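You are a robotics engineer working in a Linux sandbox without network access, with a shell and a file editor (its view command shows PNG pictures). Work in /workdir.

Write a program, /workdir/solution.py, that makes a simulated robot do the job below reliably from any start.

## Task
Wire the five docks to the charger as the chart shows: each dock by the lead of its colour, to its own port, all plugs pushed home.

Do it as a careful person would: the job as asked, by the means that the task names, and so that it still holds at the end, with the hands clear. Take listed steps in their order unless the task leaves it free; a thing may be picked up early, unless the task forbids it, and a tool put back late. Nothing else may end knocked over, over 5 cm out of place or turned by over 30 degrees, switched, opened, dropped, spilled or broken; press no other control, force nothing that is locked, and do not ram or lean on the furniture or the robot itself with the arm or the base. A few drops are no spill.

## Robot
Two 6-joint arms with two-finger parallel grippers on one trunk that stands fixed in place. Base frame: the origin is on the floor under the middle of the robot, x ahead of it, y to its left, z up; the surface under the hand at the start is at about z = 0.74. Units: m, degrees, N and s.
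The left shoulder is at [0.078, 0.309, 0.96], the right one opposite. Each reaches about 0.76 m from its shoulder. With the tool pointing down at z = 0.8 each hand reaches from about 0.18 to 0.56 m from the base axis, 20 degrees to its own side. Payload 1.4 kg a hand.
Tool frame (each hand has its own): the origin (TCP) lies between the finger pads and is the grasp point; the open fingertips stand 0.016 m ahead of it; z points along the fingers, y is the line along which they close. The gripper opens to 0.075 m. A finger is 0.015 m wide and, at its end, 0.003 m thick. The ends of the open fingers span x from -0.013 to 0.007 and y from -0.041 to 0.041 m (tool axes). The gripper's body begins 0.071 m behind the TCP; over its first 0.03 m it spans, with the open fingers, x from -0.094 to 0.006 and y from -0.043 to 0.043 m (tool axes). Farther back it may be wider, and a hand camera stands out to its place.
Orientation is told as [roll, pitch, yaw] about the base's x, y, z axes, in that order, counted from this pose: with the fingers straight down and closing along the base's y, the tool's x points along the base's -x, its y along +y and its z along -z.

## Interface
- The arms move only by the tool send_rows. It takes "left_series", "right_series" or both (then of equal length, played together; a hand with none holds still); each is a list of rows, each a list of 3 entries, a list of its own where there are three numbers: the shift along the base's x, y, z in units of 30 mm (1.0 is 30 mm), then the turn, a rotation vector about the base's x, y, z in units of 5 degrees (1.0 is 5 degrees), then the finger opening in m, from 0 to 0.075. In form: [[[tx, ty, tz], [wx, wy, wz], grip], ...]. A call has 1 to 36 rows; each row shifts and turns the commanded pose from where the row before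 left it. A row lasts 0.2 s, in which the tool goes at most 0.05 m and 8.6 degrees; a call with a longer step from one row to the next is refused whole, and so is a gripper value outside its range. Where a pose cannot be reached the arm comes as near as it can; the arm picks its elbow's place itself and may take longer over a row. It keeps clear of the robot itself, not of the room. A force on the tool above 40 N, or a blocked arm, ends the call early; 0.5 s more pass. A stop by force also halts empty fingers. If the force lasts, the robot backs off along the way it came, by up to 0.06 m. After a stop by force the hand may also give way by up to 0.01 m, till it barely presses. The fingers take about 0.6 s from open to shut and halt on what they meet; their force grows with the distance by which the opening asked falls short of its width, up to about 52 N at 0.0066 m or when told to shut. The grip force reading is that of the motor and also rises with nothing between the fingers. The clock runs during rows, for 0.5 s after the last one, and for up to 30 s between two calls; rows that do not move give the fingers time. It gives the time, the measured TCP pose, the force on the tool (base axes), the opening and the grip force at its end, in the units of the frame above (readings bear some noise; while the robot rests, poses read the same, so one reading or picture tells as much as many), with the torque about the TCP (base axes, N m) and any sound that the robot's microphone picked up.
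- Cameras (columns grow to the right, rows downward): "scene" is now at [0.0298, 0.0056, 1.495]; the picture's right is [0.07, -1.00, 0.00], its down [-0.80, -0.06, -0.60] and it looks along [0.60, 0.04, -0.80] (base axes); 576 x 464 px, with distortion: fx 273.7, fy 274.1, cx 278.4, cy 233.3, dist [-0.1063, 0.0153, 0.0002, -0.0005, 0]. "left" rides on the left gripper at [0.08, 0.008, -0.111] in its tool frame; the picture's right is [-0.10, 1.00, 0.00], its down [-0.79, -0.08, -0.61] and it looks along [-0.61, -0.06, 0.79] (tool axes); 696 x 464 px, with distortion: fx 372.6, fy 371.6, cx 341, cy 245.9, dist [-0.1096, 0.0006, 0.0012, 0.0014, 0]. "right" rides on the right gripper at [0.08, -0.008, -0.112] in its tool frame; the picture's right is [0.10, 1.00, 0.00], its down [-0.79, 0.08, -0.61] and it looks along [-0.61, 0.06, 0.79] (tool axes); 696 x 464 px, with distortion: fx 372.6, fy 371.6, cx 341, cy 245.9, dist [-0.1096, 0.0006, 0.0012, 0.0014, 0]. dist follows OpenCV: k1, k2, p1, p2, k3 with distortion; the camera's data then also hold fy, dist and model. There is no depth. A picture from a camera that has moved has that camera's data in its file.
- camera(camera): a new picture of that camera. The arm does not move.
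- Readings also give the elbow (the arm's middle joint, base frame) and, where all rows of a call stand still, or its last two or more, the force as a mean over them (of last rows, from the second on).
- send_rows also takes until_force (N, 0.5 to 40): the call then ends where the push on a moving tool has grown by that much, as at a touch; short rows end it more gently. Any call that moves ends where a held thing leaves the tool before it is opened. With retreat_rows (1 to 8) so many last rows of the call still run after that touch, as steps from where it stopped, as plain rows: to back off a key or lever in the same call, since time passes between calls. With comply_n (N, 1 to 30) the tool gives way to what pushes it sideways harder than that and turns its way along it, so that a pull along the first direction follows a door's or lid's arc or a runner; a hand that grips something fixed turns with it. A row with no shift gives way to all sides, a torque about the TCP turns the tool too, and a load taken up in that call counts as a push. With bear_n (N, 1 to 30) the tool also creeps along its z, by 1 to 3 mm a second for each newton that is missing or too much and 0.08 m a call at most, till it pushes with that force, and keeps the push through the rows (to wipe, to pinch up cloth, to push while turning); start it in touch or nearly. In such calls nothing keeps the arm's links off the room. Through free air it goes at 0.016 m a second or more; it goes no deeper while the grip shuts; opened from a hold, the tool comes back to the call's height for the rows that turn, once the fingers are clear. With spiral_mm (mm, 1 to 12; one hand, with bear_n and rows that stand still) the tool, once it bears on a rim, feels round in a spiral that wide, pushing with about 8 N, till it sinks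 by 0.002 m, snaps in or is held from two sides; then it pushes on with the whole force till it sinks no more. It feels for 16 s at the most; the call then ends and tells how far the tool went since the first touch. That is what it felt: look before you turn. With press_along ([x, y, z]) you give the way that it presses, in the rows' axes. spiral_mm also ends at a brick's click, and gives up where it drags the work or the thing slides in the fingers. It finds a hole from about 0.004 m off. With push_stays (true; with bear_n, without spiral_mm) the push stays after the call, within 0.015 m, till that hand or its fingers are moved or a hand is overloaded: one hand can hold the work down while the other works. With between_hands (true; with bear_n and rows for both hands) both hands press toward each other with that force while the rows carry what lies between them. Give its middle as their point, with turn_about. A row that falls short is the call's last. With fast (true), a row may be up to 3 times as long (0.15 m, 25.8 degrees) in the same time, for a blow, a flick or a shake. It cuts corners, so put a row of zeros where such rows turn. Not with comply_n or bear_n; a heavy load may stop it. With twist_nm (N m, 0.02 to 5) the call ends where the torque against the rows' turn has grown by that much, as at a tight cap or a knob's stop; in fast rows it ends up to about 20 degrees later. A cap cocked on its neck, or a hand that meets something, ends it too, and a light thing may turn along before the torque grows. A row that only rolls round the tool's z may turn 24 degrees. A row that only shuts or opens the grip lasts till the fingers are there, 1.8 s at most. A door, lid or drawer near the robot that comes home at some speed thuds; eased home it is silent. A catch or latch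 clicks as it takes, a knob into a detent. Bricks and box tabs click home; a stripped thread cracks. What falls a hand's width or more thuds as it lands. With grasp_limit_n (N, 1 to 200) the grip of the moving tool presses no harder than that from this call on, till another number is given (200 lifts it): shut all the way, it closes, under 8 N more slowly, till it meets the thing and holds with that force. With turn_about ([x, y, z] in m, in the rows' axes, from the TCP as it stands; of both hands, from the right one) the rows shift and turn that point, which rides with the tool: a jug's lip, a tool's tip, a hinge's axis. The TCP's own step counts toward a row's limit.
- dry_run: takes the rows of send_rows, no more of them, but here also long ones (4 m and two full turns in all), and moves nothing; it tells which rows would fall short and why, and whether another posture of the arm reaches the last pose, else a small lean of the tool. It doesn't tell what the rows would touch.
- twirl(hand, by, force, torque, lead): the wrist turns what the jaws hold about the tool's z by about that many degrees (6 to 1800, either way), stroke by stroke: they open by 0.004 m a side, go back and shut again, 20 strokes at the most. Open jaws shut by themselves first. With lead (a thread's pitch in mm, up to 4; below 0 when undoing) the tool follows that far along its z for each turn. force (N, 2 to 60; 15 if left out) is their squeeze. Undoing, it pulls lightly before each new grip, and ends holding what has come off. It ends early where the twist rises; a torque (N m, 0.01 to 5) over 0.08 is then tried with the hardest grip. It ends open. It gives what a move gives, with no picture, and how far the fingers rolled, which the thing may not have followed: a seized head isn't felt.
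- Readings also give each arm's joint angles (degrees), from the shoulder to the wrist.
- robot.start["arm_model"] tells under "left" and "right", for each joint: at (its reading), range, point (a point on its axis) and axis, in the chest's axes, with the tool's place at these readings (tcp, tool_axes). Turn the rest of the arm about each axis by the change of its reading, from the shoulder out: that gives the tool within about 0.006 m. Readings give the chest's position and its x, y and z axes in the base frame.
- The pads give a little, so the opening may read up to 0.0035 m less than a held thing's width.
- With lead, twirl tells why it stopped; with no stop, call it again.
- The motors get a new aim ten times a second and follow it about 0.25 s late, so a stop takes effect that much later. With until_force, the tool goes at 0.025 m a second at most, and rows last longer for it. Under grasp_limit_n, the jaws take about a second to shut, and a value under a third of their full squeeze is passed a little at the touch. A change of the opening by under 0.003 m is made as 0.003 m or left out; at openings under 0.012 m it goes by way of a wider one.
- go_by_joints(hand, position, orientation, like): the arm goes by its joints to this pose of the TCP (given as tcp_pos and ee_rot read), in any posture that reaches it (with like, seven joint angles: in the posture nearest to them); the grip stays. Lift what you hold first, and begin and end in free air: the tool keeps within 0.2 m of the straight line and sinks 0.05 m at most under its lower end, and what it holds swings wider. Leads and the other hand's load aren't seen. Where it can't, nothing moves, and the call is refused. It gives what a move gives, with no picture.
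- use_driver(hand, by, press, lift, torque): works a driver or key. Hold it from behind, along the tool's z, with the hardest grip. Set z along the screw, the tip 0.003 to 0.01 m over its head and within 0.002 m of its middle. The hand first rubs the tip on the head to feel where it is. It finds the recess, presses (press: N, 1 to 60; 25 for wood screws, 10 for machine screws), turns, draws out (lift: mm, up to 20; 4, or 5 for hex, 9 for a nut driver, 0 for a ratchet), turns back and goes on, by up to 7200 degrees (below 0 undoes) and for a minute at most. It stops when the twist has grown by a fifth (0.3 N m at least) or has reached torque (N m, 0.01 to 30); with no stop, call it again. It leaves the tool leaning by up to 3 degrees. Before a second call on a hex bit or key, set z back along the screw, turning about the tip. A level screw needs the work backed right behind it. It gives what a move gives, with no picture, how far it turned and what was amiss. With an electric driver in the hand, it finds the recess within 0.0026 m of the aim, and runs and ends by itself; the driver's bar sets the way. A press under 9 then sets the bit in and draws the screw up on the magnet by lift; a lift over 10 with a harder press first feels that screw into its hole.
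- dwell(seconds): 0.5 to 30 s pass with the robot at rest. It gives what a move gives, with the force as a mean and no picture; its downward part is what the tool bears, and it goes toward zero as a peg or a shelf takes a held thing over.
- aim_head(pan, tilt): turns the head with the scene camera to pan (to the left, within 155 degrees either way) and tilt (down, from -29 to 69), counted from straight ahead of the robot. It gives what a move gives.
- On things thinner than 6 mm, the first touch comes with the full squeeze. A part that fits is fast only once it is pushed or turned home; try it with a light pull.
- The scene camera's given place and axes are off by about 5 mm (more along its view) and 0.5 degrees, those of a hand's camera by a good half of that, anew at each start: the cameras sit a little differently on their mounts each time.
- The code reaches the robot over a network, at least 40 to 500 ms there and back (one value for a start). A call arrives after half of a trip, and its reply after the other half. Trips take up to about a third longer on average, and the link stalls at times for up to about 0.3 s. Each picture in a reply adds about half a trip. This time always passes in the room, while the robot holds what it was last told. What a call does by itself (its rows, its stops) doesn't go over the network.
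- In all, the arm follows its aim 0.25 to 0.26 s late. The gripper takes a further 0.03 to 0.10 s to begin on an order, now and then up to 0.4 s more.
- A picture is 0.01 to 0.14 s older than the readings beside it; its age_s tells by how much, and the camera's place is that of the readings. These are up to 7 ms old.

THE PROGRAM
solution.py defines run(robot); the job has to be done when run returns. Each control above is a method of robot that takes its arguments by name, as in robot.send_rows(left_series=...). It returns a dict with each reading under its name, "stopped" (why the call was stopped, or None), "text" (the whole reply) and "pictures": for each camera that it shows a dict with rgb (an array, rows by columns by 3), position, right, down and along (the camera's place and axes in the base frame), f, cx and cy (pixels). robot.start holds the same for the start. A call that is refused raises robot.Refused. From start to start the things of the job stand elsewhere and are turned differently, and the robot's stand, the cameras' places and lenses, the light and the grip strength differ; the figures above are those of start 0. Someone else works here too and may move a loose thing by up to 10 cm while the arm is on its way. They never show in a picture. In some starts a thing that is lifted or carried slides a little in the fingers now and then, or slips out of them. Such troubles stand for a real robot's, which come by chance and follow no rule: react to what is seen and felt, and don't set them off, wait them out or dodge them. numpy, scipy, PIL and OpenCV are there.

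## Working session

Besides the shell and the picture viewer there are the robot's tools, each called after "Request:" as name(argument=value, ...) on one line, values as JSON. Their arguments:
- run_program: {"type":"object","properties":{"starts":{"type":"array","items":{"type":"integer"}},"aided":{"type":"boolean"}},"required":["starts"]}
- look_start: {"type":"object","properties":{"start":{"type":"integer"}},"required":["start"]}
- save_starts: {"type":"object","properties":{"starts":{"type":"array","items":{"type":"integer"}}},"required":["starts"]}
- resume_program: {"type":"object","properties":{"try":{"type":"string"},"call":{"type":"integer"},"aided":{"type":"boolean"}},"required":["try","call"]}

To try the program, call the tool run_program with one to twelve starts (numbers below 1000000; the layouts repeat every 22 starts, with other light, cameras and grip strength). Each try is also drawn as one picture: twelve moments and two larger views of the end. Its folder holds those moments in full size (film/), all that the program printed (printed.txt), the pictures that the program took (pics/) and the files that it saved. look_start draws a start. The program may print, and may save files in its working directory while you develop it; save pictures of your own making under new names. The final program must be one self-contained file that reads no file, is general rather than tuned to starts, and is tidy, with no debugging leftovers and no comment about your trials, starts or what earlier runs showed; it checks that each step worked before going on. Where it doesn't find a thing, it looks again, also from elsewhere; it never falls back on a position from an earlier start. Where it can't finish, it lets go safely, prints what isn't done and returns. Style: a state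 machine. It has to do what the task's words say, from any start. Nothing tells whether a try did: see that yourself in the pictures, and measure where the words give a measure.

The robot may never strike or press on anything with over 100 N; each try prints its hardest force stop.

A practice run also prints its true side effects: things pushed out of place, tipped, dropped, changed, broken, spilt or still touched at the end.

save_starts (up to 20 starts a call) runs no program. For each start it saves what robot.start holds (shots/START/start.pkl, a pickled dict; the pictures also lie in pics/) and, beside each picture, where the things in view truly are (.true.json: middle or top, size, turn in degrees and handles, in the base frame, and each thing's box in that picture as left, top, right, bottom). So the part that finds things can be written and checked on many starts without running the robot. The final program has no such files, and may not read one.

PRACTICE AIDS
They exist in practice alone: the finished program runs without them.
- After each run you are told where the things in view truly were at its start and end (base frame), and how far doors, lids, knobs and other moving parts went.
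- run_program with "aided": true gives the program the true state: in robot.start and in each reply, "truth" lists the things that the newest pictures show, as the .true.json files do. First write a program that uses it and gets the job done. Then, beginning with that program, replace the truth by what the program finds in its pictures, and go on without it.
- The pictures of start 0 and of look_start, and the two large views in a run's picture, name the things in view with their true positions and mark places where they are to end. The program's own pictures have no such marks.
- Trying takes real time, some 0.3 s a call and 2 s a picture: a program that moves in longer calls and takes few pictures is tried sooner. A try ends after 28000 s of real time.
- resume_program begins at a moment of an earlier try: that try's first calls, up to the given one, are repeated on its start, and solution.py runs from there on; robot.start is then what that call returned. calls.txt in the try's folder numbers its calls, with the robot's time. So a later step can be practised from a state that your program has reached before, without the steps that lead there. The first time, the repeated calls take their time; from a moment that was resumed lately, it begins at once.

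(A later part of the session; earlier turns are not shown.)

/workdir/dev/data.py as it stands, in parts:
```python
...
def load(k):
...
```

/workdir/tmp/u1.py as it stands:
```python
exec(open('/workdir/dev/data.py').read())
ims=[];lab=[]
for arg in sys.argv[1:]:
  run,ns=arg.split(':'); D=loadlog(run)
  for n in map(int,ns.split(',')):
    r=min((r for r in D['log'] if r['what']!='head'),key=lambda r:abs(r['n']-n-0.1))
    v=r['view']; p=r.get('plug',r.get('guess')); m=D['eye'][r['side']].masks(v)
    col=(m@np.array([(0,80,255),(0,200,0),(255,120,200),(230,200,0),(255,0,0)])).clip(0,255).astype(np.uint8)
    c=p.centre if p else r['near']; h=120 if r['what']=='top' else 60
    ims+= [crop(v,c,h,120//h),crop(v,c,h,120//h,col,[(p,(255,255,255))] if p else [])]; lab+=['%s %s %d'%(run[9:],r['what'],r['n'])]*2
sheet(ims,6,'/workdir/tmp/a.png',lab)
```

Request:
run_program(starts=[0,2,4,5,6,7], aided=true)

```text
start 0: the program ran to its end; ended at 981 s after 395 calls; force stops 0; side effects: none; picture: runs/031_start0/film.png
truly, at the start (base frame, m): blue lead middle [0.449, -0.026, 0.743]; blue flat plug middle [0.45, 0.218, 0.745], turned -1.0 degrees; blue small plug middle [0.456, -0.27, 0.746], turned -178.0 degrees; green lead middle [0.451, -0.186, 0.744]; green flat plug middle [0.519, 0.048, 0.746], turned -17.0 degrees; green small plug middle [0.393, -0.422, 0.745], turned 166.0 degrees; pink lead middle [0.514, -0.037, 0.742]; pink flat plug middle [0.516, 0.209, 0.745], turned 0.0 degrees; pink small plug middle [0.511, -0.283, 0.745], turned 180.0 degrees; yellow lead middle [0.332, -0.012, 0.742]; yellow flat plug middle [0.344, 0.234, 0.745], turned -3.0 degrees; yellow small plug middle [0.32, -0.258, 0.745], turned 177.0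 degrees; red lead middle [0.389, -0.079, 0.742]; red flat plug middle [0.402, 0.167, 0.745], turned -3.0 degrees; red small plug middle [0.377, -0.323, 0.745], turned 177.0 degrees; cordless toothbrush middle [0.533, 0.38, 0.883], turned -90.0 degrees
truly, at the end (base frame, m): blue lead middle [0.426, 0.193, 0.755]; blue flat plug middle [0.551, 0.031, 0.774], turned -90.0 degrees; blue small plug middle [0.471, 0.38, 0.774], turned -89.0 degrees; green lead middle [0.397, 0.154, 0.76]; green flat plug middle [0.551, 0.067, 0.774], turned -90.0 degrees; green small plug middle [0.47, 0.29, 0.774], turned -90.0 degrees; pink lead middle [0.429, -0.131, 0.754]; pink flat plug middle [0.547, -0.041, 0.775], turned -91.0 degrees; pink small plug middle [0.551, -0.25, 0.774], turned -90.0 degrees; yellow lead middle [0.441, -0.191, 0.757]; yellow flat plug middle [0.551, -0.005, 0.774], turned -90.0 degrees; yellow small plug middle [0.471, -0.39, 0.774], turned -91.0 degrees; red lead middle [0.452, -0.274, 0.761]; red flat plug middle [0.551, -0.077, 0.774], turned -90.0 degrees; red small plug middle [0.47, -0.48, 0.774], turned -91.0 degrees; cordless nail buffer middle [0.533, -0.48, 0.861], turned -90.0 degrees
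chart: the blue lead joins dock 1 and port 2, from the left
chart: the green lead joins dock 2 and port 1, from the left
chart: the pink lead joins dock 3 and port 4, from the left
chart: the yellow lead joins dock 4 and port 3, from the left
chart: the red lead joins dock 5 and port 5, from the left
the red lead's dock plug is home
the yellow lead's dock plug is home
the pink lead's dock plug is home
the red lead's charger plug is home
the yellow lead's charger plug is home
push: the pink lead's charger plug is not in the hand as it should be
grasp: the fingers closed to 0.0 m on the blue lead's dock plug
grasp: the fingers closed to 0.0 m on the blue lead's dock plug
the blue lead's dock plug is home
the blue lead's charger plug is home
the green lead's dock plug is home
the green lead's charger plug is home
all five docks are wired

start 2: the program ran to its end; ended at 1195 s after 544 calls; force stops 1, the hardest at 40 N; side effects: none; picture: runs/031_start2/film.png
truly, at the start (base frame, m): blue lead middle [0.498, 0.06, 0.742]; blue flat plug middle [0.543, 0.302, 0.745], turned -5.0 degrees; blue small plug middle [0.452, -0.183, 0.745], turned 171.0 degrees; green lead middle [0.326, 0.146, 0.742]; green flat plug middle [0.32, 0.392, 0.745], turned 1.0 degrees; green small plug middle [0.332, -0.099, 0.745], turned -179.0 degrees; pink lead middle [0.502, 0.096, 0.743]; pink flat plug middle [0.473, 0.335, 0.745], turned 5.0 degrees; pink small plug middle [0.516, -0.142, 0.745], turned 174.0 degrees; yellow lead middle [0.365, 0.18, 0.742]; yellow flat plug middle [0.359, 0.426, 0.745], turned 1.0 degrees; yellow small plug middle [0.371, -0.066, 0.745], turned -179.0 degrees; red lead middle [0.41, 0.11, 0.742]; red flat plug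 middle [0.409, 0.356, 0.745], turned 0.0 degrees; red small plug middle [0.41, -0.135, 0.745], turned -180.0 degrees; cordless flosser middle [0.533, 0.44, 0.881], turned -90.0 degrees
truly, at the end (base frame, m): blue lead middle [0.477, 0.184, 0.757]; blue flat plug middle [0.551, 0.181, 0.775], turned -90.0 degrees; blue small plug middle [0.404, 0.13, 0.747], turned 108.0 degrees; green lead middle [0.396, 0.305, 0.76]; green flat plug middle [0.55, 0.217, 0.775], turned -90.0 degrees; green small plug middle [0.469, 0.44, 0.774], turned -89.0 degrees; pink lead middle [0.434, 0.026, 0.752]; pink flat plug middle [0.551, 0.109, 0.774], turned -90.0 degrees; pink small plug middle [0.551, -0.1, 0.773], turned -91.0 degrees; yellow lead middle [0.442, -0.041, 0.757]; yellow flat plug middle [0.551, 0.145, 0.774], turned -89.0 degrees; yellow small plug middle [0.471, -0.24, 0.774], turned -91.0 degrees; red lead middle [0.452, -0.124, 0.761]; red flat plug middle [0.551, 0.073, 0.774], turned -89.0 degrees; red small plug middle [0.47, -0.329, 0.774], turned -91.0 degrees; cordless toothbrush middle [0.533, 0.53, 0.883], turned -90.0 degrees
chart: the blue lead joins dock 1 and port 2, from the left
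chart: the green lead joins dock 2 and port 1, from the left
chart: the pink lead joins dock 3 and port 4, from the left
chart: the yellow lead joins dock 4 and port 3, from the left
chart: the red lead joins dock 5 and port 5, from the left
the red lead's dock plug is home
the pink lead's dock plug is home
the yellow lead's dock plug is home
the red lead's charger plug is home
grasp: the fingers closed to 0.0 m on the yellow lead's charger plug
the yellow lead's charger plug is home
the pink lead's charger plug is home
carry: the blue lead's dock plug is not in the hand as it should be
grasp: the blue lead's dock plug does not lie where it was seen
grasp: the blue lead's dock plug does not lie where it was seen
the blue lead's charger plug is home
the green lead's dock plug is home
the green lead's charger plug is home
not done: the blue lead's dock plug

start 4: the program ran to its end; ended at 1272 s after 616 calls; force stops 0; side effects: none; picture: runs/031_start4/film.png
truly, at the start (base frame, m): blue lead middle [0.358, -0.039, 0.742]; blue flat plug middle [0.354, 0.207, 0.745], turned 1.0 degrees; blue small plug middle [0.361, -0.285, 0.745], turned -179.0 degrees; green lead middle [0.263, -0.189, 0.742]; green flat plug middle [0.237, 0.055, 0.745], turned 7.0 degrees; green small plug middle [0.287, -0.433, 0.745], turned -176.0 degrees; pink lead middle [0.43, -0.059, 0.742]; pink flat plug middle [0.456, 0.186, 0.745], turned -6.0 degrees; pink small plug middle [0.404, -0.303, 0.745], turned 174.0 degrees; yellow lead middle [0.3, -0.113, 0.745]; yellow flat plug middle [0.286, 0.13, 0.745], turned 16.0 degrees; yellow small plug middle [0.268, -0.355, 0.745], turned 176.0 degrees; red lead middle [0.284, -0.009, 0.742]; red flat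 plug middle [0.235, 0.229, 0.745], turned 10.0 degrees; red small plug middle [0.328, -0.246, 0.745], turned -170.0 degrees; cordless face brush middle [0.513, -0.25, 0.865], turned -90.0 degrees
truly, at the end (base frame, m): blue lead middle [0.329, 0.203, 0.757]; blue flat plug middle [0.451, 0.031, 0.774], turned 90.0 degrees; blue small plug middle [0.371, 0.38, 0.774], turned -89.0 degrees; green lead middle [0.261, 0.231, 0.748]; green flat plug middle [0.247, 0.122, 0.75], turned 89.0 degrees; green small plug middle [0.37, 0.29, 0.774], turned -90.0 degrees; pink lead middle [0.331, -0.143, 0.753]; pink flat plug middle [0.451, -0.041, 0.774], turned -90.0 degrees; pink small plug middle [0.451, -0.25, 0.774], turned -90.0 degrees; yellow lead middle [0.347, -0.196, 0.76]; yellow flat plug middle [0.451, -0.005, 0.774], turned -90.0 degrees; yellow small plug middle [0.371, -0.39, 0.774], turned -90.0 degrees; red lead middle [0.346, -0.267, 0.764]; red flat plug middle [0.451, -0.077, 0.774], turned -89.0 degrees; red small plug middle [0.369, -0.478, 0.774], turned -95.0 degrees; cordless nail buffer middle [0.433, -0.48, 0.861], turned -90.0 degrees
chart: the blue lead joins dock 1 and port 2, from the left
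chart: the green lead joins dock 2 and port 1, from the left
chart: the pink lead joins dock 3 and port 4, from the left
chart: the yellow lead joins dock 4 and port 3, from the left
chart: the red lead joins dock 5 and port 5, from the left
the yellow lead's dock plug is home
the red lead's dock plug is home
the pink lead's dock plug is home
grasp: the fingers closed to 0.0183 m on the red lead's charger plug
the pink lead's charger plug is home
the red lead's charger plug is home
grasp: the fingers closed to 0.0 m on the yellow lead's charger plug
the yellow lead's charger plug is home
the blue lead's dock plug is home
grasp: the blue lead's charger plug does not lie where it was seen
grasp: the fingers closed to 0.0183 m on the blue lead's charger plug
grasp: the blue lead's charger plug does not lie where it was seen
grasp: the fingers closed to 0.0181 m on the blue lead's charger plug
the blue lead's charger plug is home
the green lead's dock plug is home
tug: no grip and no place to set it down
grasp: the fingers closed to 0.0 m on the green lead's charger plug
tug: no grip and no place to set it down
tug: no grip and no place to set it down
tug: no grip and no place to set it down
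tug: no grip and no place to set it down
tug: no grip and no place to set it down
tug: no grip and no place to set it down
tug: no grip and no place to set it down
tug: no grip and no place to set it down
tug: no grip and no place to set it down
tug: no grip and no place to set it down
not done: the green lead's charger plug

start 5: the program ran to its end; ended at 2207 s after 1108 calls; force stops 39, the hardest at 40 N; side effects: none; picture: runs/031_start5/film.png
truly, at the start (base frame, m): blue lead middle [0.515, -0.065, 0.743]; blue flat plug middle [0.563, 0.176, 0.745], turned -3.0 degrees; blue small plug middle [0.45, -0.302, 0.745], turned 170.0 degrees; green lead middle [0.35, -0.114, 0.742]; green flat plug middle [0.358, 0.132, 0.745], turned -2.0 degrees; green small plug middle [0.341, -0.359, 0.745], turned 178.0 degrees; pink lead middle [0.504, -0.042, 0.742]; pink flat plug middle [0.515, 0.197, 0.745], turned -5.0 degrees; pink small plug middle [0.491, -0.282, 0.745], turned 169.0 degrees; yellow lead middle [0.407, 0.081, 0.743]; yellow flat plug middle [0.426, 0.322, 0.745], turned -5.0 degrees; yellow small plug middle [0.393, -0.16, 0.745], turned -180.0 degrees; red lead middle [0.417, -0.061, 0.743]; red flat plug middle [0.433, 0.178, 0.745], turned -3.0 degrees; red small plug middle [0.405, -0.302, 0.745], turned 176.0 degrees; cordless toothbrush middle [0.533, 0.38, 0.883], turned -90.0 degrees
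truly, at the end (base frame, m): blue lead middle [0.387, 0.313, 0.744]; blue flat plug middle [0.393, 0.542, 0.745], turned -21.0 degrees; blue small plug middle [0.434, 0.078, 0.745], turned -172.0 degrees; green lead middle [0.367, 0.332, 0.742]; green flat plug middle [0.346, 0.575, 0.745], turned 9.0 degrees; green small plug middle [0.391, 0.089, 0.745], turned -172.0 degrees; pink lead middle [0.439, -0.08, 0.75]; pink flat plug middle [0.491, 0.13, 0.747], turned -42.0 degrees; pink small plug middle [0.551, -0.25, 0.774], turned -90.0 degrees; yellow lead middle [0.441, -0.191, 0.756]; yellow flat plug middle [0.551, -0.005, 0.774], turned -89.0 degrees; yellow small plug middle [0.471, -0.39, 0.774], turned -91.0 degrees; red lead middle [0.45, -0.274, 0.758]; red flat plug middle [0.551, -0.078, 0.774], turned -87.0 degrees; red small plug middle [0.469, -0.479, 0.774], turned -93.0 degrees; cordless face brush middle [0.613, -0.25, 0.865], turned -90.0 degrees
chart: the blue lead joins dock 1 and port 2, from the left
chart: the green lead joins dock 2 and port 1, from the left
chart: the pink lead joins dock 3 and port 4, from the left
chart: the yellow lead joins dock 4 and port 3, from the left
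chart: the red lead joins dock 5 and port 5, from the left
the red lead's dock plug is home
the yellow lead's dock plug is home
the pink lead's dock plug is home
the red lead's charger plug is home
the yellow lead's charger plug is home
align: the pink lead's charger plug does not come to its socket
the pink lead's charger plug is not home
push: the pink lead's charger plug does not snap home
the pink lead's charger plug is not home
align: the pink lead's charger plug does not come to its socket
the pink lead's charger plug is not home
align: the pink lead's charger plug does not come to its socket
the pink lead's charger plug is not home
align: the pink lead's charger plug does not come to its socket
the pink lead's charger plug is not home
push: the pink lead's charger plug does not snap home
the pink lead's charger plug is not home
align: the pink lead's charger plug does not come to its socket
the pink lead's charger plug is not home
align: the pink lead's charger plug does not come to its socket
the pink lead's charger plug is not home

start 6: the program ran to its end; ended at 1278 s after 547 calls; force stops 0; side effects: none; picture: runs/031_start6/film.png
truly, at the start (base frame, m): blue lead middle [0.431, -0.095, 0.742]; blue flat plug middle [0.485, 0.142, 0.745], turned -10.0 degrees; blue small plug middle [0.38, -0.334, 0.745], turned 168.0 degrees; green lead middle [0.273, 0.021, 0.742]; green flat plug middle [0.276, 0.266, 0.745], turned -1.0 degrees; green small plug middle [0.27, -0.224, 0.745], turned 179.0 degrees; pink lead middle [0.503, 0.057, 0.742]; pink flat plug middle [0.559, 0.295, 0.745], turned -15.0 degrees; pink small plug middle [0.472, -0.187, 0.745], turned 176.0 degrees; yellow lead middle [0.317, 0.089, 0.742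]; yellow flat plug middle [0.295, 0.334, 0.745], turned 5.0 degrees; yellow small plug middle [0.339, -0.157, 0.745], turned -175.0 degrees; red lead middle [0.433, -0.002, 0.744]; red flat plug middle [0.474, 0.234, 0.745], turned -11.0 degrees; red small plug middle [0.415, -0.243, 0.747], turned 173.0 degrees; cordless flosser middle [0.483, 0.34, 0.881], turned -90.0 degrees
truly, at the end (base frame, m): blue lead middle [0.374, 0.243, 0.755]; blue flat plug middle [0.501, 0.081, 0.774], turned -91.0 degrees; blue small plug middle [0.421, 0.43, 0.774], turned -89.0 degrees; green lead middle [0.346, 0.206, 0.76]; green flat plug middle [0.501, 0.117, 0.774], turned -90.0 degrees; green small plug middle [0.42, 0.34, 0.774], turned -89.0 degrees; pink lead middle [0.454, -0.02, 0.747]; pink flat plug middle [0.533, 0.207, 0.745], turned -18.0 degrees; pink small plug middle [0.501, -0.2, 0.774], turned -90.0 degrees; yellow lead middle [0.392, -0.141, 0.755]; yellow flat plug middle [0.501, 0.045, 0.774], turned -90.0 degrees; yellow small plug middle [0.421, -0.34, 0.774], turned -91.0 degrees; red lead middle [0.403, -0.224, 0.761]; red flat plug middle [0.501, -0.027, 0.774], turned -90.0 degrees; red small plug middle [0.42, -0.429, 0.774], turned -91.0 degrees; cordless toothbrush middle [0.483, 0.43, 0.883], turned -90.0 degrees
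chart: the blue lead joins dock 1 and port 2, from the left
chart: the green lead joins dock 2 and port 1, from the left
chart: the pink lead joins dock 3 and port 4, from the left
chart: the yellow lead joins dock 4 and port 3, from the left
chart: the red lead joins dock 5 and port 5, from the left
the red lead's dock plug is home
grasp: the fingers closed to 0.0 m on the pink lead's dock plug
the pink lead's dock plug is not home
grasp: the fingers closed to 0.0 m on the pink lead's dock plug
the pink lead's dock plug is not home
the pink lead's dock plug is home
the red lead's charger plug is home
the yellow lead's dock plug is home
the yellow lead's charger plug is home
tug: no free piece of the cord shows
tug: no free piece of the cord shows
tug: no free piece of the cord shows
tug: no free piece of the cord shows
tug: no free piece of the cord shows
tug: no free piece of the cord shows
tug: no free piece of the cord shows
tug: no free piece of the cord shows
tug: no free piece of the cord shows
tug: no free piece of the cord shows
tug: no free piece of the cord shows
tug: no free piece of the cord shows
tug: no free piece of the cord shows
tug: no free piece of the cord shows
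the blue lead's dock plug is home
the blue lead's charger plug is home
the green lead's dock plug is home
the green lead's charger plug is home
not done: the pink lead's charger plug

start 7: the program ran to its end; ended at 2226 s after 1054 calls; force stops 1, the hardest at 40 N; side effects: none; picture: runs/031_start7/film.png
truly, at the start (base frame, m): blue lead middle [0.403, 0.07, 0.742]; blue flat plug middle [0.403, 0.316, 0.745], turned 0.0 degrees; blue small plug middle [0.403, -0.176, 0.745], turned -180.0 degrees; green lead middle [0.309, -0.032, 0.742]; green flat plug middle [0.308, 0.213, 0.745], turned 1.0 degrees; green small plug middle [0.315, -0.277, 0.745], turned -179.0 degrees; pink lead middle [0.467, 0.037, 0.742]; pink flat plug middle [0.446, 0.282, 0.745], turned 5.0 degrees; pink small plug middle [0.487, -0.209, 0.745], turned -175.0 degrees; yellow lead middle [0.38, 0.178, 0.744]; yellow flat plug middle [0.375, 0.421, 0.745], turned 4.0 degrees; yellow small plug middle [0.329, -0.055, 0.745], turned 155.0 degrees; red lead middle [0.332, 0.057, 0.748]; red flat plug middle [0.361, 0.298, 0.748], turned 56.0 degrees; red small plug middle [0.347, -0.187, 0.746], turned -128.0 degrees; cordless flosser middle [0.483, 0.39, 0.881], turned -90.0 degrees
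truly, at the end (base frame, m): blue lead middle [0.342, 0.305, 0.756]; blue flat plug middle [0.432, 0.163, 0.751], turned 68.0 degrees; green lead middle [0.288, 0.353, 0.742]; green small plug middle [0.304, 0.11, 0.745], turned -176.0 degrees; pink lead middle [0.395, -0.024, 0.756]; pink flat plug middle [0.501, 0.059, 0.774], turned -90.0 degrees; pink small plug middle [0.501, -0.15, 0.774], turned -90.0 degrees; yellow lead middle [0.39, -0.091, 0.761]; yellow flat plug middle [0.501, 0.095, 0.774], turned -90.0 degrees; yellow small plug middle [0.421, -0.29, 0.774], turned -90.0 degrees; red lead middle [0.4, -0.175, 0.768]; red flat plug middle [0.501, 0.022, 0.774], turned 92.0 degrees; red small plug middle [0.419, -0.379, 0.774], turned 88.0 degrees; cordless flosser middle [0.483, 0.39, 0.881], turned -90.0 degrees; cordless toothbrush middle [0.483, 0.48, 0.883], turned -90.0 degrees; cordless nail buffer middle [0.483, -0.38, 0.861], turned -90.0 degrees
chart: the blue lead joins dock 1 and port 2, from the left
chart: the green lead joins dock 2 and port 1, from the left
chart: the pink lead joins dock 3 and port 4, from the left
chart: the yellow lead joins dock 4 and port 3, from the left
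chart: the red lead joins dock 5 and port 5, from the left
push: the red lead's dock plug does not snap home
the red lead's dock plug is not home
the red lead's dock plug is home
the yellow lead's dock plug is home
the pink lead's dock plug is home
the pink lead's charger plug is home
the red lead's charger plug is home
the yellow lead's charger plug is home
the blue lead's dock plug is home
grasp: the blue lead's charger plug does not lie where it was seen
grasp: the blue lead's charger plug does not lie where it was seen
grasp: the fingers closed to 0.0099 m on the blue lead's charger plug
push: the blue lead's charger plug does not snap home
the blue lead's charger plug is not home
align: the blue lead's charger plug sits askew in the hand
the blue lead's charger plug is not home
push: the blue lead's charger plug does not snap home
the blue lead's charger plug is not home
push: the blue lead's charger plug does not snap home
the blue lead's charger plug is not home
push: the blue lead's charger plug does not snap home
```

```bash
cd /workdir; python3 dev/brief.py 031_start0 | cut -c1-400; echo; python3 dev/brief.py 031_start2 | cut -c1-400 | sed -n '8,60p'
```

```text
 socket err 5.0 [6, 7, 8, 7, 7, 6, 8, 8, 7, 6]
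Rs #64 at [0.375 -0.322] yaw -93 w 12.3 grip right 43 low 0.05 0.012 align#74 [-0.8 3.2] [-0.2 0.4] push *snap
Ys #86 at [0.318 -0.256] yaw -93 w 12.5 grip right 0 stage [0.375 -0.27] -45 low 0.01 0.012
Ys #98 at [0.372 -0.27] yaw -50 w 12.5 ttilt -3 grip right 43 low 0.08 0.012 align#108 [0.3 0.1] push *snap
Ps #117 at [0.507 -0.28] yaw -91 w 12.1 grip right 43 low 0.02 0.012 align#127 [0.2 0] push *snap
Gf #136 at [0.516 0.049] yaw 68 w 15.9 FLANKED grip left 15 flip stage [0.36 0.54] 105 tow low 0.01 0.0158
Bf #150 at [0.448 0.219] yaw 90 w 15.5 grip left 28 stage [0.39 0.54] 75 tow low 0.02 0.0156
Rf #164 at [0.38 -0.056] yaw 79 w 16.4 grip right 43 low 0.05 0.016 align#174 [-0.3 0] push *snap
Yf #183 at [0.329 0.009] yaw 82 w 16.7 grip right 43 low 0.04 0.016 align#193 [-0.2 0.3] push *snap
Pf #202 at [0.513 0.178] yaw 86 w 16.2 grip right 48 low 0.05 0.0156 align#213 [3.9 -0.7] [-0.3 2] [-0.1 0.2] push [1.1 3.8] STOP r12 r the held thing left the tool !! SETBACK Pf is not in the hand as it should be recover#226 inspect#229 Pf 0.10 2.4 OUT Pf 0.07 0.9 
Bs #235 at [0.412 0.056] yaw -83 w 12.2 FLANKED grip left 0 stage [0.42 0.03] -90 !! SETBACK the fingers closed to 0.0 m on Bs low 0.01 0.0 recover#242
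Bs #246 at [0.414 0.057] yaw -86 w 13.0 FLANKED grip left 0 stage [0.435 0.03] -90 !! SETBACK the fingers closed to 0.0 m on Bs low 0.01 0.0 recover#253
Bs #257 at [0.438 0.06] yaw -73 w 12.4 tug#259
Bs #271 at [0.408 0.133] yaw -77 w 12.4 ttilt -2 FLANKED grip left 0 stage [0.42 0.15] -60 low 0.01 0.0124
Bs #283 at [0.419 0.15] yaw -57 w 12.4 ttilt -2 grip left 43 low 0.07 0.012 align#293 [0.2 0.2] push *snap
Bf #302 at [0.4 0.543] yaw 33 w 16.4 ttilt -6 grip left 43 low 0.08 0.016 align#313 [-0.9 3] [2.5 -4.5] [-2.6 5.3] [0.7 0.3] push [0.5 0.8] *snap
Gs #333 at [0.397 0.055] yaw -88 w 12.4 grip left 43 low 0.09 0.012 align#343 [-0.6 3.2] [0.1 0.3] push *snap
Gf #355 at [0.357 0.555] yaw 43 w 16.3 grip left 43 low 0.05 0.016 align#366 [-2 4.9] [-0.2 0.4] push *snap inspect#378 Rs 0.06 -0.6 Ys 0.05 0.1 Ps 0.06 -0.7 Rf 0.03 0.3 Pf 0.09 2.9 OUT Yf 0.03 -0.1 Pf 0.09 2.6 OUT Bf 0.03 -0.2 Pf 0.08 2.0 Gf 0.03 0.1 Gs 0.06 -1.0 Bs 0.15 -0.3 finish#395 END calls 395 sim 980 real 1163 cpu 63 setbacks 3 seated 10 

Ps #111 at [0.515 -0.144] yaw -96 w 12.6
Bf #113 at [0.541 0.303] yaw 85 w 15.8 grip left 15 stage [0.39 0.69] 75 tow low 0.01 0.0158
Ys #128 at [0.372 -0.067] yaw -89 w 12.5 PINNED
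Ps #130 at [0.492 -0.058] yaw -67 w 12.5 grip right 15 stage [0.495 -0.06] -15 low 0.01 0.0117
Ps #142 at [0.496 -0.064] yaw -33 w 12.5 grip right 43 low 0.02 0.0121 align#152 [2.2 2.8] [-0.1 -0.4] push *snap
Ys #164 at [0.372 -0.067] yaw -89 w 12.5 PINNED
Rf #166 at [0.392 0.076] yaw 80 w 16.4 ttilt -1 FLANKED grip left 0 flip stage [0.405 0.06] 90 low 0.01 0.0163
Rf #179 at [0.408 0.061] yaw 83 w 16.3 FLANKED grip left 0 stage [0.48 0.06] 60 low 0.01 0.0168
Rf #193 at [0.486 0.058] yaw 59 w 16.8 ttilt -3 FLANKED grip left 0 flip stage [0.495 0] 45 low 0.01 0.0162
Rf #205 at [0.507 0.004] yaw 44 w 16.8 ttilt -5 FLANKED PINNED
Ys #207 at [0.368 -0.077] yaw -148 w 13.3 FLANKED grip right 0 flip stage [0.375 -0.12] -30 low 0.01 0.0121
Ys #220 at [0.375 -0.126] yaw -35 w 12.1 ttilt -2 grip right 43 low 0.03 0.0121 align#230 [0.3 -0.3] push *snap
Rf #239 at [0.509 0.001] yaw 40 w 16.6 ttilt -6 grip left 43 low 0.06 0.0162 align#249 [-0.4 0.4] push [0.1 0.9] *snap
Yf #260 at [0.356 0.153] yaw 76 w 16.7 FLANKED grip left 0 stage [0.39 0.12] 30 !! SETBACK the fingers closed to 0.0 m on Yf low 0.01 0.0 recover#267
Yf #271 at [0.348 0.155] yaw 81 w 16.6 FLANKED grip left 0 stage [0.39 0.12] 30 low 0.01 0.016
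Yf #283 at [0.387 0.12] yaw 42 w 16.9 grip left 43 low 0.05 0.0162 align#293 [1.1 0.2] [0.1 0.5] push *snap
Pf #305 at [0.456 0.333] yaw 75 w 17.0 FLANKED PINNED
Pf #307 at [0.456 0.333] yaw 75 w 17.0 FLANKED PINNED grip left 15 stage [0.48 0.27] 45 low 0.01 0.016
Pf #319 at [0.477 0.27] yaw 40 w 17.1 grip left 43 low 0.03 0.016 align#329 [0.9 0.8] push *snap
Bs #338 at [0.394 0.089] yaw -98 w 12.6 ttilt -3 FLANKED grip left 0 stage [0.405 0.09] -90 low 0.01 0.0121
Bs #350 at [0.407 0.091] yaw -91 w 12.6 ttilt -3 grip left 43 low 0.20 0.0121 !! SETBACK Bs is not in the hand as it should be recover#360
Bs #366 at [0.406 0.088] yaw -102 w 13.0 ttilt -21 grip left 43 !! SETBACK Bs does not lie where it was seen low 1.39 0.025 recover#371
Bs #374 at [0.406 0.088] yaw -102 w 13.0 ttilt -21 grip left 0 stage [0.345 0.12] -90 low 0.04 0.0121
Bs #386 at [0.351 0.118] yaw -121 w 12.5 ttilt -27 grip left 43 !! SETBACK Bs does not lie where it was seen low 1.69 0.0252 recover#391
Bs #394 at [0.351 0.119] yaw -120 w 12.5 ttilt -27 grip left 0 stage [0.39 0.15] -75 low 0.09 0.0122
Bs #406 notseen near [0.39 0.15] true [0.395, 0.141, 0.753]
Bs #410 notseen near [0.4 0.57] true [0.395, 0.141, 0.753]
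Bs #414 notseen near [0.4 0.14] true [0.395, 0.141, 0.753]
Bs #418 notseen near [0.4 0.57] true [0.395, 0.141, 0.753]
Bs #422 notseen near [0.4 0.14] true [0.395, 0.141, 0.753]
Bs #426 notseen near [0.4 0.57] true [0.395, 0.141, 0.753]
Bs #430 notseen near [0.4 0.14] true [0.395, 0.141, 0.753]
Bs #434 notseen near [0.4 0.57] true [0.395, 0.141, 0.753]
Bf #438 at [0.398 0.574] yaw 85 w 16.0 grip left 43 low 0.05 0.016 align#448 [1.3 0.5] [0.3 0.5] push *snap
Gs #460 at [0.318 0.141] yaw -99 w 12.4 grip left 43 low 0.10 0.0121 align#470 [-8.5 2.3] [7.3 -0.4] [-8 0.9] [8.4 -1.5] [-7.8 1.6] [8.1 -3.1] [-8.3 0.3] [5.9 0.1] [1 0.1] push *snap
Gf #503 at [0.344 0.66] yaw 28 w 16.3 ttilt -1 grip left 43 low 0.04 0.016 align#514 [0.7 1.1] [-0.1 1] push [0.4 1.6] STOP r14 l the arm was blocked [0.4 1.8] STOP r11 l 40 N *snap inspect#531 Rs 0.07 -0.3 Ys 0.05 -0.3 Ps 0.06 0.6 Rf 0.03 -0.1 Pf 0.08 0.3 Yf 0.03 0.0 Bf 0.10 -0.7 Gf 0.03 -1.3 Gs 0.07 -0.6 finish#544 END calls 544 sim 1194 real 1551 cpu 89 setbacks 4 seated 9 
```

```bash
cd /workdir && python3 dev/brief.py 031_start0 202 234 -v | sed 's/hold #/\nhold #/g' | cut -c1-250; python3 tmp/u1.py 031_start0:213,222,224,226,231,233,384 031_start2:354,360,369,408,416; python3 - <<'E'
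import pickle,numpy as np
D=pickle.load(open('/workdir/runs/031_start0/log.pkl','rb'))
print(np.round([s['point'] for s in D['sockets']],4))
for r in D['log']:
    if r['what']!='head' and 200<r['n']<235: print(r['n'],r['what'],r['truth']['centre'],r['truth']['yaw'],r['truth']['tilt'],r['view']['width'])
E
```

```text
Pf #202 at [0.513 0.178] yaw 86 w 16.2 |err [0 2 0] yaw -1 ttilt 0 plan#204 grip right 48 grasp#204 low 0.05 at [0.514 0.178] yaw 84 w 17.0 |err [-3 9 -59] yaw 0 ttilt 1 width 0.0156 carry#211 
hold #213 0.08 [18.6 -0.2 7.2] lp 48 tilt 1 true 1 align#213 
hold #216 0.09 [18.7 -0.1 7.3] lp 48 tilt -0 true 0 miss [3.9 -0.7] true [0 4.4 0] shift [-1.8 0.6] score 0.73 
hold #219 0.09 [18.9 -0.2 7.4] lp 47 tilt 1 true 2 miss [-0.3 2] true [0 -1 2.8] shift [-1.5 0.5] score 0.80 
hold #222 0.09 [18.6 -0.1 7.1] lp 49 tilt -0 true -1 miss [-0.1 0.2] true [2 -0 -0.4] shift [-1.4 0.7] score 0.80 push#222 
hold #224 0.12 [18 0.2 6.6] lp 49 tilt -1 true -6 miss [1.1 3.8] true [5 0.6 -0.4] shift [0.1 -0.8] score 0.81 STOP r12 r the held thing left the tool !! SETBACK Pf is not in the hand as it should be recover#226 choose#228 inspect#229 Pf 0.10 2.4 OUT
[[ 0.4816  0.3796  0.7741]
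 [ 0.4814  0.2898  0.774 ]
 [ 0.56   -0.2479  0.7738]
 [ 0.481  -0.3872  0.7742]
 [ 0.4811 -0.4769  0.774 ]
 [ 0.5622  0.068   0.774 ]
 [ 0.5622  0.0321  0.774 ]
 [ 0.5622 -0.004   0.774 ]
 [ 0.5622 -0.04    0.774 ]
 [ 0.5622 -0.076   0.774 ]]
204 top [0.515, 0.178, 0.745] -3.0 90 0.0316
211 low [0.523, 0.18, 0.804] -6.0 91 0.028
213 hold [0.519, -0.04, 0.785] -90.0 91 0.0156
216 hold [0.542, -0.037, 0.774] -89.0 90 0.0156
219 hold [0.542, -0.042, 0.776] -90.0 92 0.0156
222 hold [0.544, -0.041, 0.774] -90.0 89 0.0156
224 hold [0.547, -0.04, 0.776] -91.0 84 0.0156
231 home [0.547, -0.041, 0.775] -91.0 88 0.014
233 home [0.547, -0.041, 0.775] -91.0 88 0.014
```

View /workdir/tmp/a.png

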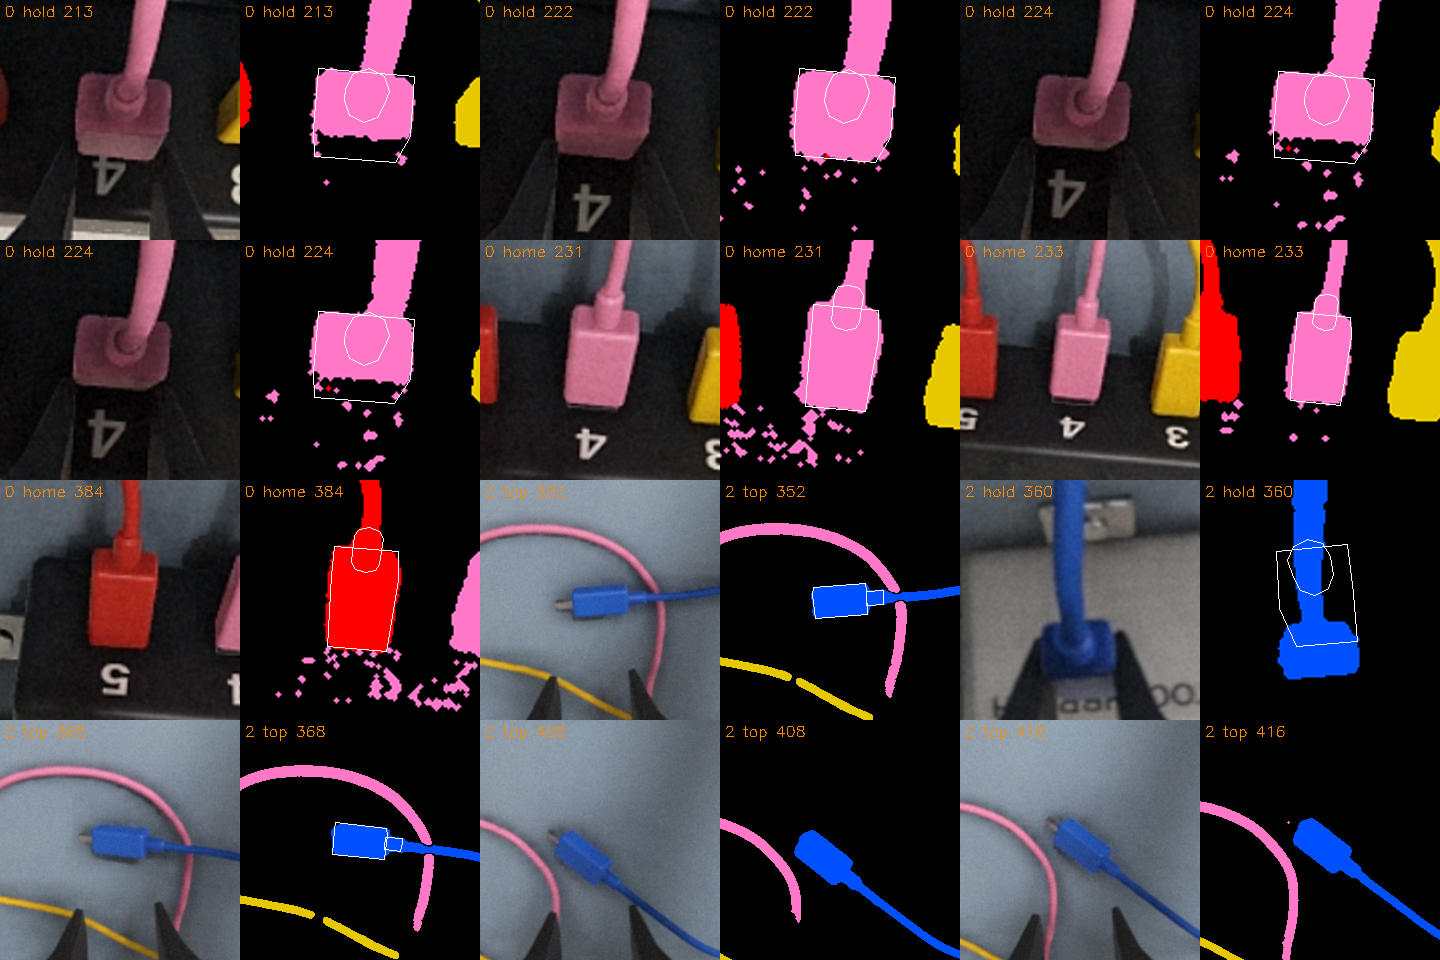

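```bash
cd /workdir && python3 dev/brief.py 031_start4 | cut -c1-330 | sed -n '1,1p;8,44p'; echo; python3 dev/brief.py 031_start5 0 420| cut -c1-1100 | sed -n '1,1p;8,60p'
```

```text
 socket err 4.2 [6, 7, 7, 7, 7, 6, 7, 8, 7, 6]
Bf #166 at [0.353 0.207] yaw 91 w 15.5 grip left 0 flip stage [0.285 0.6] 120 tow low 0.01 0.016
Rf #180 at [0.321 -0.032] yaw 75 w 16.5 FLANKED grip right 0 stage [0.39 -0.09] 60 !! SETBACK the fingers closed to 0.0183 m on Rf low 0.02 0.0183 recover#187
Rf #191 at [0.321 -0.034] yaw 74 w 16.5 ttilt 2 COVERED FLANKED
Yf #193 at [0.304 0.043] yaw 98 w 16.4 PINNED
Pf #195 at [0.448 0.165] yaw 72 w 16.1 grip left 43 low 0.01 0.016 align#206 [0.7 0] push [0.5 1] *snap
Rf #217 at [0.319 -0.036] yaw 72 w 16.5 ttilt 2 COVERED FLANKED
Yf #219 at [0.305 0.041] yaw 95 w 16.3 PINNED
Rf #221 at [0.319 -0.036] yaw 72 w 16.6 ttilt 2 COVERED FLANKED tug#223
Rf #235 at [0.328 -0.124] yaw 65 w 16.8 ttilt -1 COVERED FLANKED PINNED
Yf #237 at [0.297 -0.054] yaw 102 w 16.3 COVERED FLANKED PINNED
Rf #239 at [0.327 -0.124] yaw 66 w 16.9 ttilt -1 COVERED FLANKED PINNED tug#241
Rf #253 at [0.321 -0.219] yaw 36 w 17.3 ttilt -4 COVERED FLANKED PINNED
Yf #255 at [0.302 -0.141] yaw 96 w 16.4 PINNED
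Rf #257 at [0.321 -0.218] yaw 36 w 17.4 ttilt -4 COVERED FLANKED PINNED tug#259
Rf #271 at [0.273 -0.306] yaw 30 w 16.7 ttilt -8 FLANKED grip right 0 stage [0.36 -0.21] 45 low 0.01 0.0161
Rf #283 at [0.361 -0.214] yaw 35 w 16.3 ttilt -11 grip right 43 low 0.24 0.0162 align#293 [-3 -1.1] [-1.5 0.5] [0 0.3] push *snap
Yf #308 at [0.297 -0.21] yaw 109 w 16.8 ttilt -8 FLANKED PINNED
Yf #310 at [0.296 -0.21] yaw 109 w 16.8 ttilt -8 FLANKED PINNED grip right 0 stage [0.315 -0.12] 90 !! SETBACK the fingers closed to 0.0 m on Yf low 0.01 0.0 recover#317
Yf #321 at [0.305 -0.214] yaw 121 w 16.6 ttilt -5 FLANKED PINNED grip right 0 stage [0.315 -0.12] 90 low 0.01 0.0161
Yf #333 at [0.319 -0.128] yaw 113 w 16.4 ttilt -3 PINNED
Yf #335 at [0.318 -0.128] yaw 114 w 16.4 ttilt -3 PINNED grip right 43 low 0.02 0.016 align#345 [-2.1 -1.4] [-0.3 -0.1] push [-0.3 1] *snap
Bs #359 at [0.337 0.116] yaw -91 w 12.1 grip left 43 low 0.02 0.012 align#369 [0.1 -0.3] push *snap
Bf #378 at [0.272 0.665] yaw -177 w 16.8 grip left 0 flip stage [0.36 0.6] -15 low 0.01 0.016
Bf #390 at [0.36 0.597] yaw -16 w 17.5 grip left 43 !! SETBACK Bf does not lie where it was seen low 0.31 0.029 recover#395
Bf #398 at [0.36 0.597] yaw -17 w 16.9 grip left 0 stage [0.405 0.57] 30 !! SETBACK the fingers closed to 0.0183 m on Bf low 0.06 0.0183 recover#405
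Bf #409 at [0.36 0.597] yaw -17 w 17.0 tug#411
Bf #423 at [0.295 0.553] yaw -48 w 15.6 ttilt -3 grip left 38 !! SETBACK Bf does not lie where it was seen low 0.48 0.0291 recover#428
Bf #431 at [0.295 0.553] yaw -48 w 15.6 ttilt -3 grip left 0 stage [0.36 0.54] 45 !! SETBACK the fingers closed to 0.0181 m on Bf low 0.05 0.0181 recover#438
Bf #442 at [0.294 0.552] yaw -50 w 15.5 ttilt -4 tug#444
Bf #456 at [0.273 0.521] yaw -22 w 11.2 ttilt -7 FLANKED grip left 0 stage [0.36 0.51] 15 low 0.02 0.0101
Bf #468 at [0.354 0.515] yaw -43 w 15.8 ttilt -1 grip left 43 low 0.08 0.0161 align#479 [0.8 -0.1] push *snap
Gs #488 at [0.283 0.111] yaw -102 w 12.2 PINNED grip left 43 low 0.02 0.012 align#498 [1.4 2.6] [0 0.7] push *snap
Gf #510 at [0.196 0.591] yaw -171 w 16.8 grip left 0 flip stage [0.27 0.18] 105 low 0.01 0.0161
Gf #522 at [0.249 0.122] yaw 179 w 15.9 tug#525 !! SETBACK no grip and no place to set it down recover#528
Gf #530 at [0.247 0.122] yaw 178 w 18.2 grip right 15 stage [0.255 0.12] 120 !! SETBACK the fingers closed to 0.0 m on Gf low 0.03 0.0 recover#538
Gf #543 at [0.247 0.122] yaw 178 w 18.2 tug#545 !! SETBACK no grip and no place to set it down recover#547
Gf #549 at [0.248 0.122] yaw 178 w 18.1 tug#551 !! SETBACK no grip and no place to set it down recover#553

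 socket err 4.0 [6, 7, 8, 7, 7, 6, 8, 8, 8, 6]
Bf #165 at [0.559 0.17] yaw 70 w 15.4 grip left 15 stage [0.39 0.54] 75 tow low 0.02 0.0161
Rf #179 at [0.427 -0.05] yaw 88 w 16.2 FLANKED grip right 0 stage [0.45 -0.09] 75 low 0.01 0.0161
Rf #191 at [0.449 -0.09] yaw 73 w 16.3 grip right 43 low 0.04 0.0158 align#201 [-1.1 3.7] [0.3 2] [2.2 -0.1] [-1.1 0.4] push [-0.6 1.3] *snap
Yf #221 at [0.415 0.032] yaw 80 w 16.1 grip right 43 low 0.06 0.0161 align#231 [-2 1.5] [-0.6 0.4] push *snap
Pf #243 at [0.514 0.179] yaw 86 w 16.1 grip left 15 stage [0.495 0.12] 45 low 0.01 0.016
Pf #255 at [0.497 0.119] yaw 47 w 16.9 ttilt -7 grip left 43 low 0.06 0.016 align#265 [0.8 0.7] push [0.4 1.1] [0.4 1.2] STOP r11 l 40 N [0.6 1.3] align#274 [0.6 1.5] [0.7 1.1] [0.7 0.9] push [0.6 1.3] [0.6 1.4] STOP r11 l 40 N [0.6 1.2] align#289 [0.7 -0.3] push [0.7 -0] STOP r10 l 40 N [0.7 -0.1] STOP r11 l 40 N [0.8 0.1] align#298 [0.7 2.9] [0.8 2.5] [0.8 2.8] [0.7 2.6] [0.7 2.6] [0.7 2.3] [1 -10.3] [1.9 -2] [-0.3 2] [-0.2 2.3] [-0 -3.5] [0.6 2.1] [-0.2 2.3] [-1 -3.9] !! SETBACK Pf does not come to its socket recover#340 inspect#347 Pf 0.90 inf OUT Pf 0.87 inf OUT Pf 0.87 inf OUT
Pf #356 at [0.494 0.119] yaw 47 w 16.9 ttilt -7 grip left 43 low 0.07 0.016 align#366 [2.7 -2.9] [-2 1.1] [-0.2 0.4] push [0.3 0.9] [0.4 1.1] STOP r11 l 40 N [0.4 1.2] align#381 [0.6 1.2] [0.8 1.1] [0.7 1] push [0.4 1.3] STOP r9 l 40 N [0.6 1.3] STOP r11 l 40 N [0.5 1.2] align#396 [0.6 -0.6] push [0.5 -0.4] STOP r9 l 40 N [0.6 -0.3] STOP r11 l 40 N [0.6 -0.7] align#405 [0.8 2.7] [4.7 -2] [0.2 2] [0.1 2.2] [-0.9 -1.7] [-0.5 0.8]
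```

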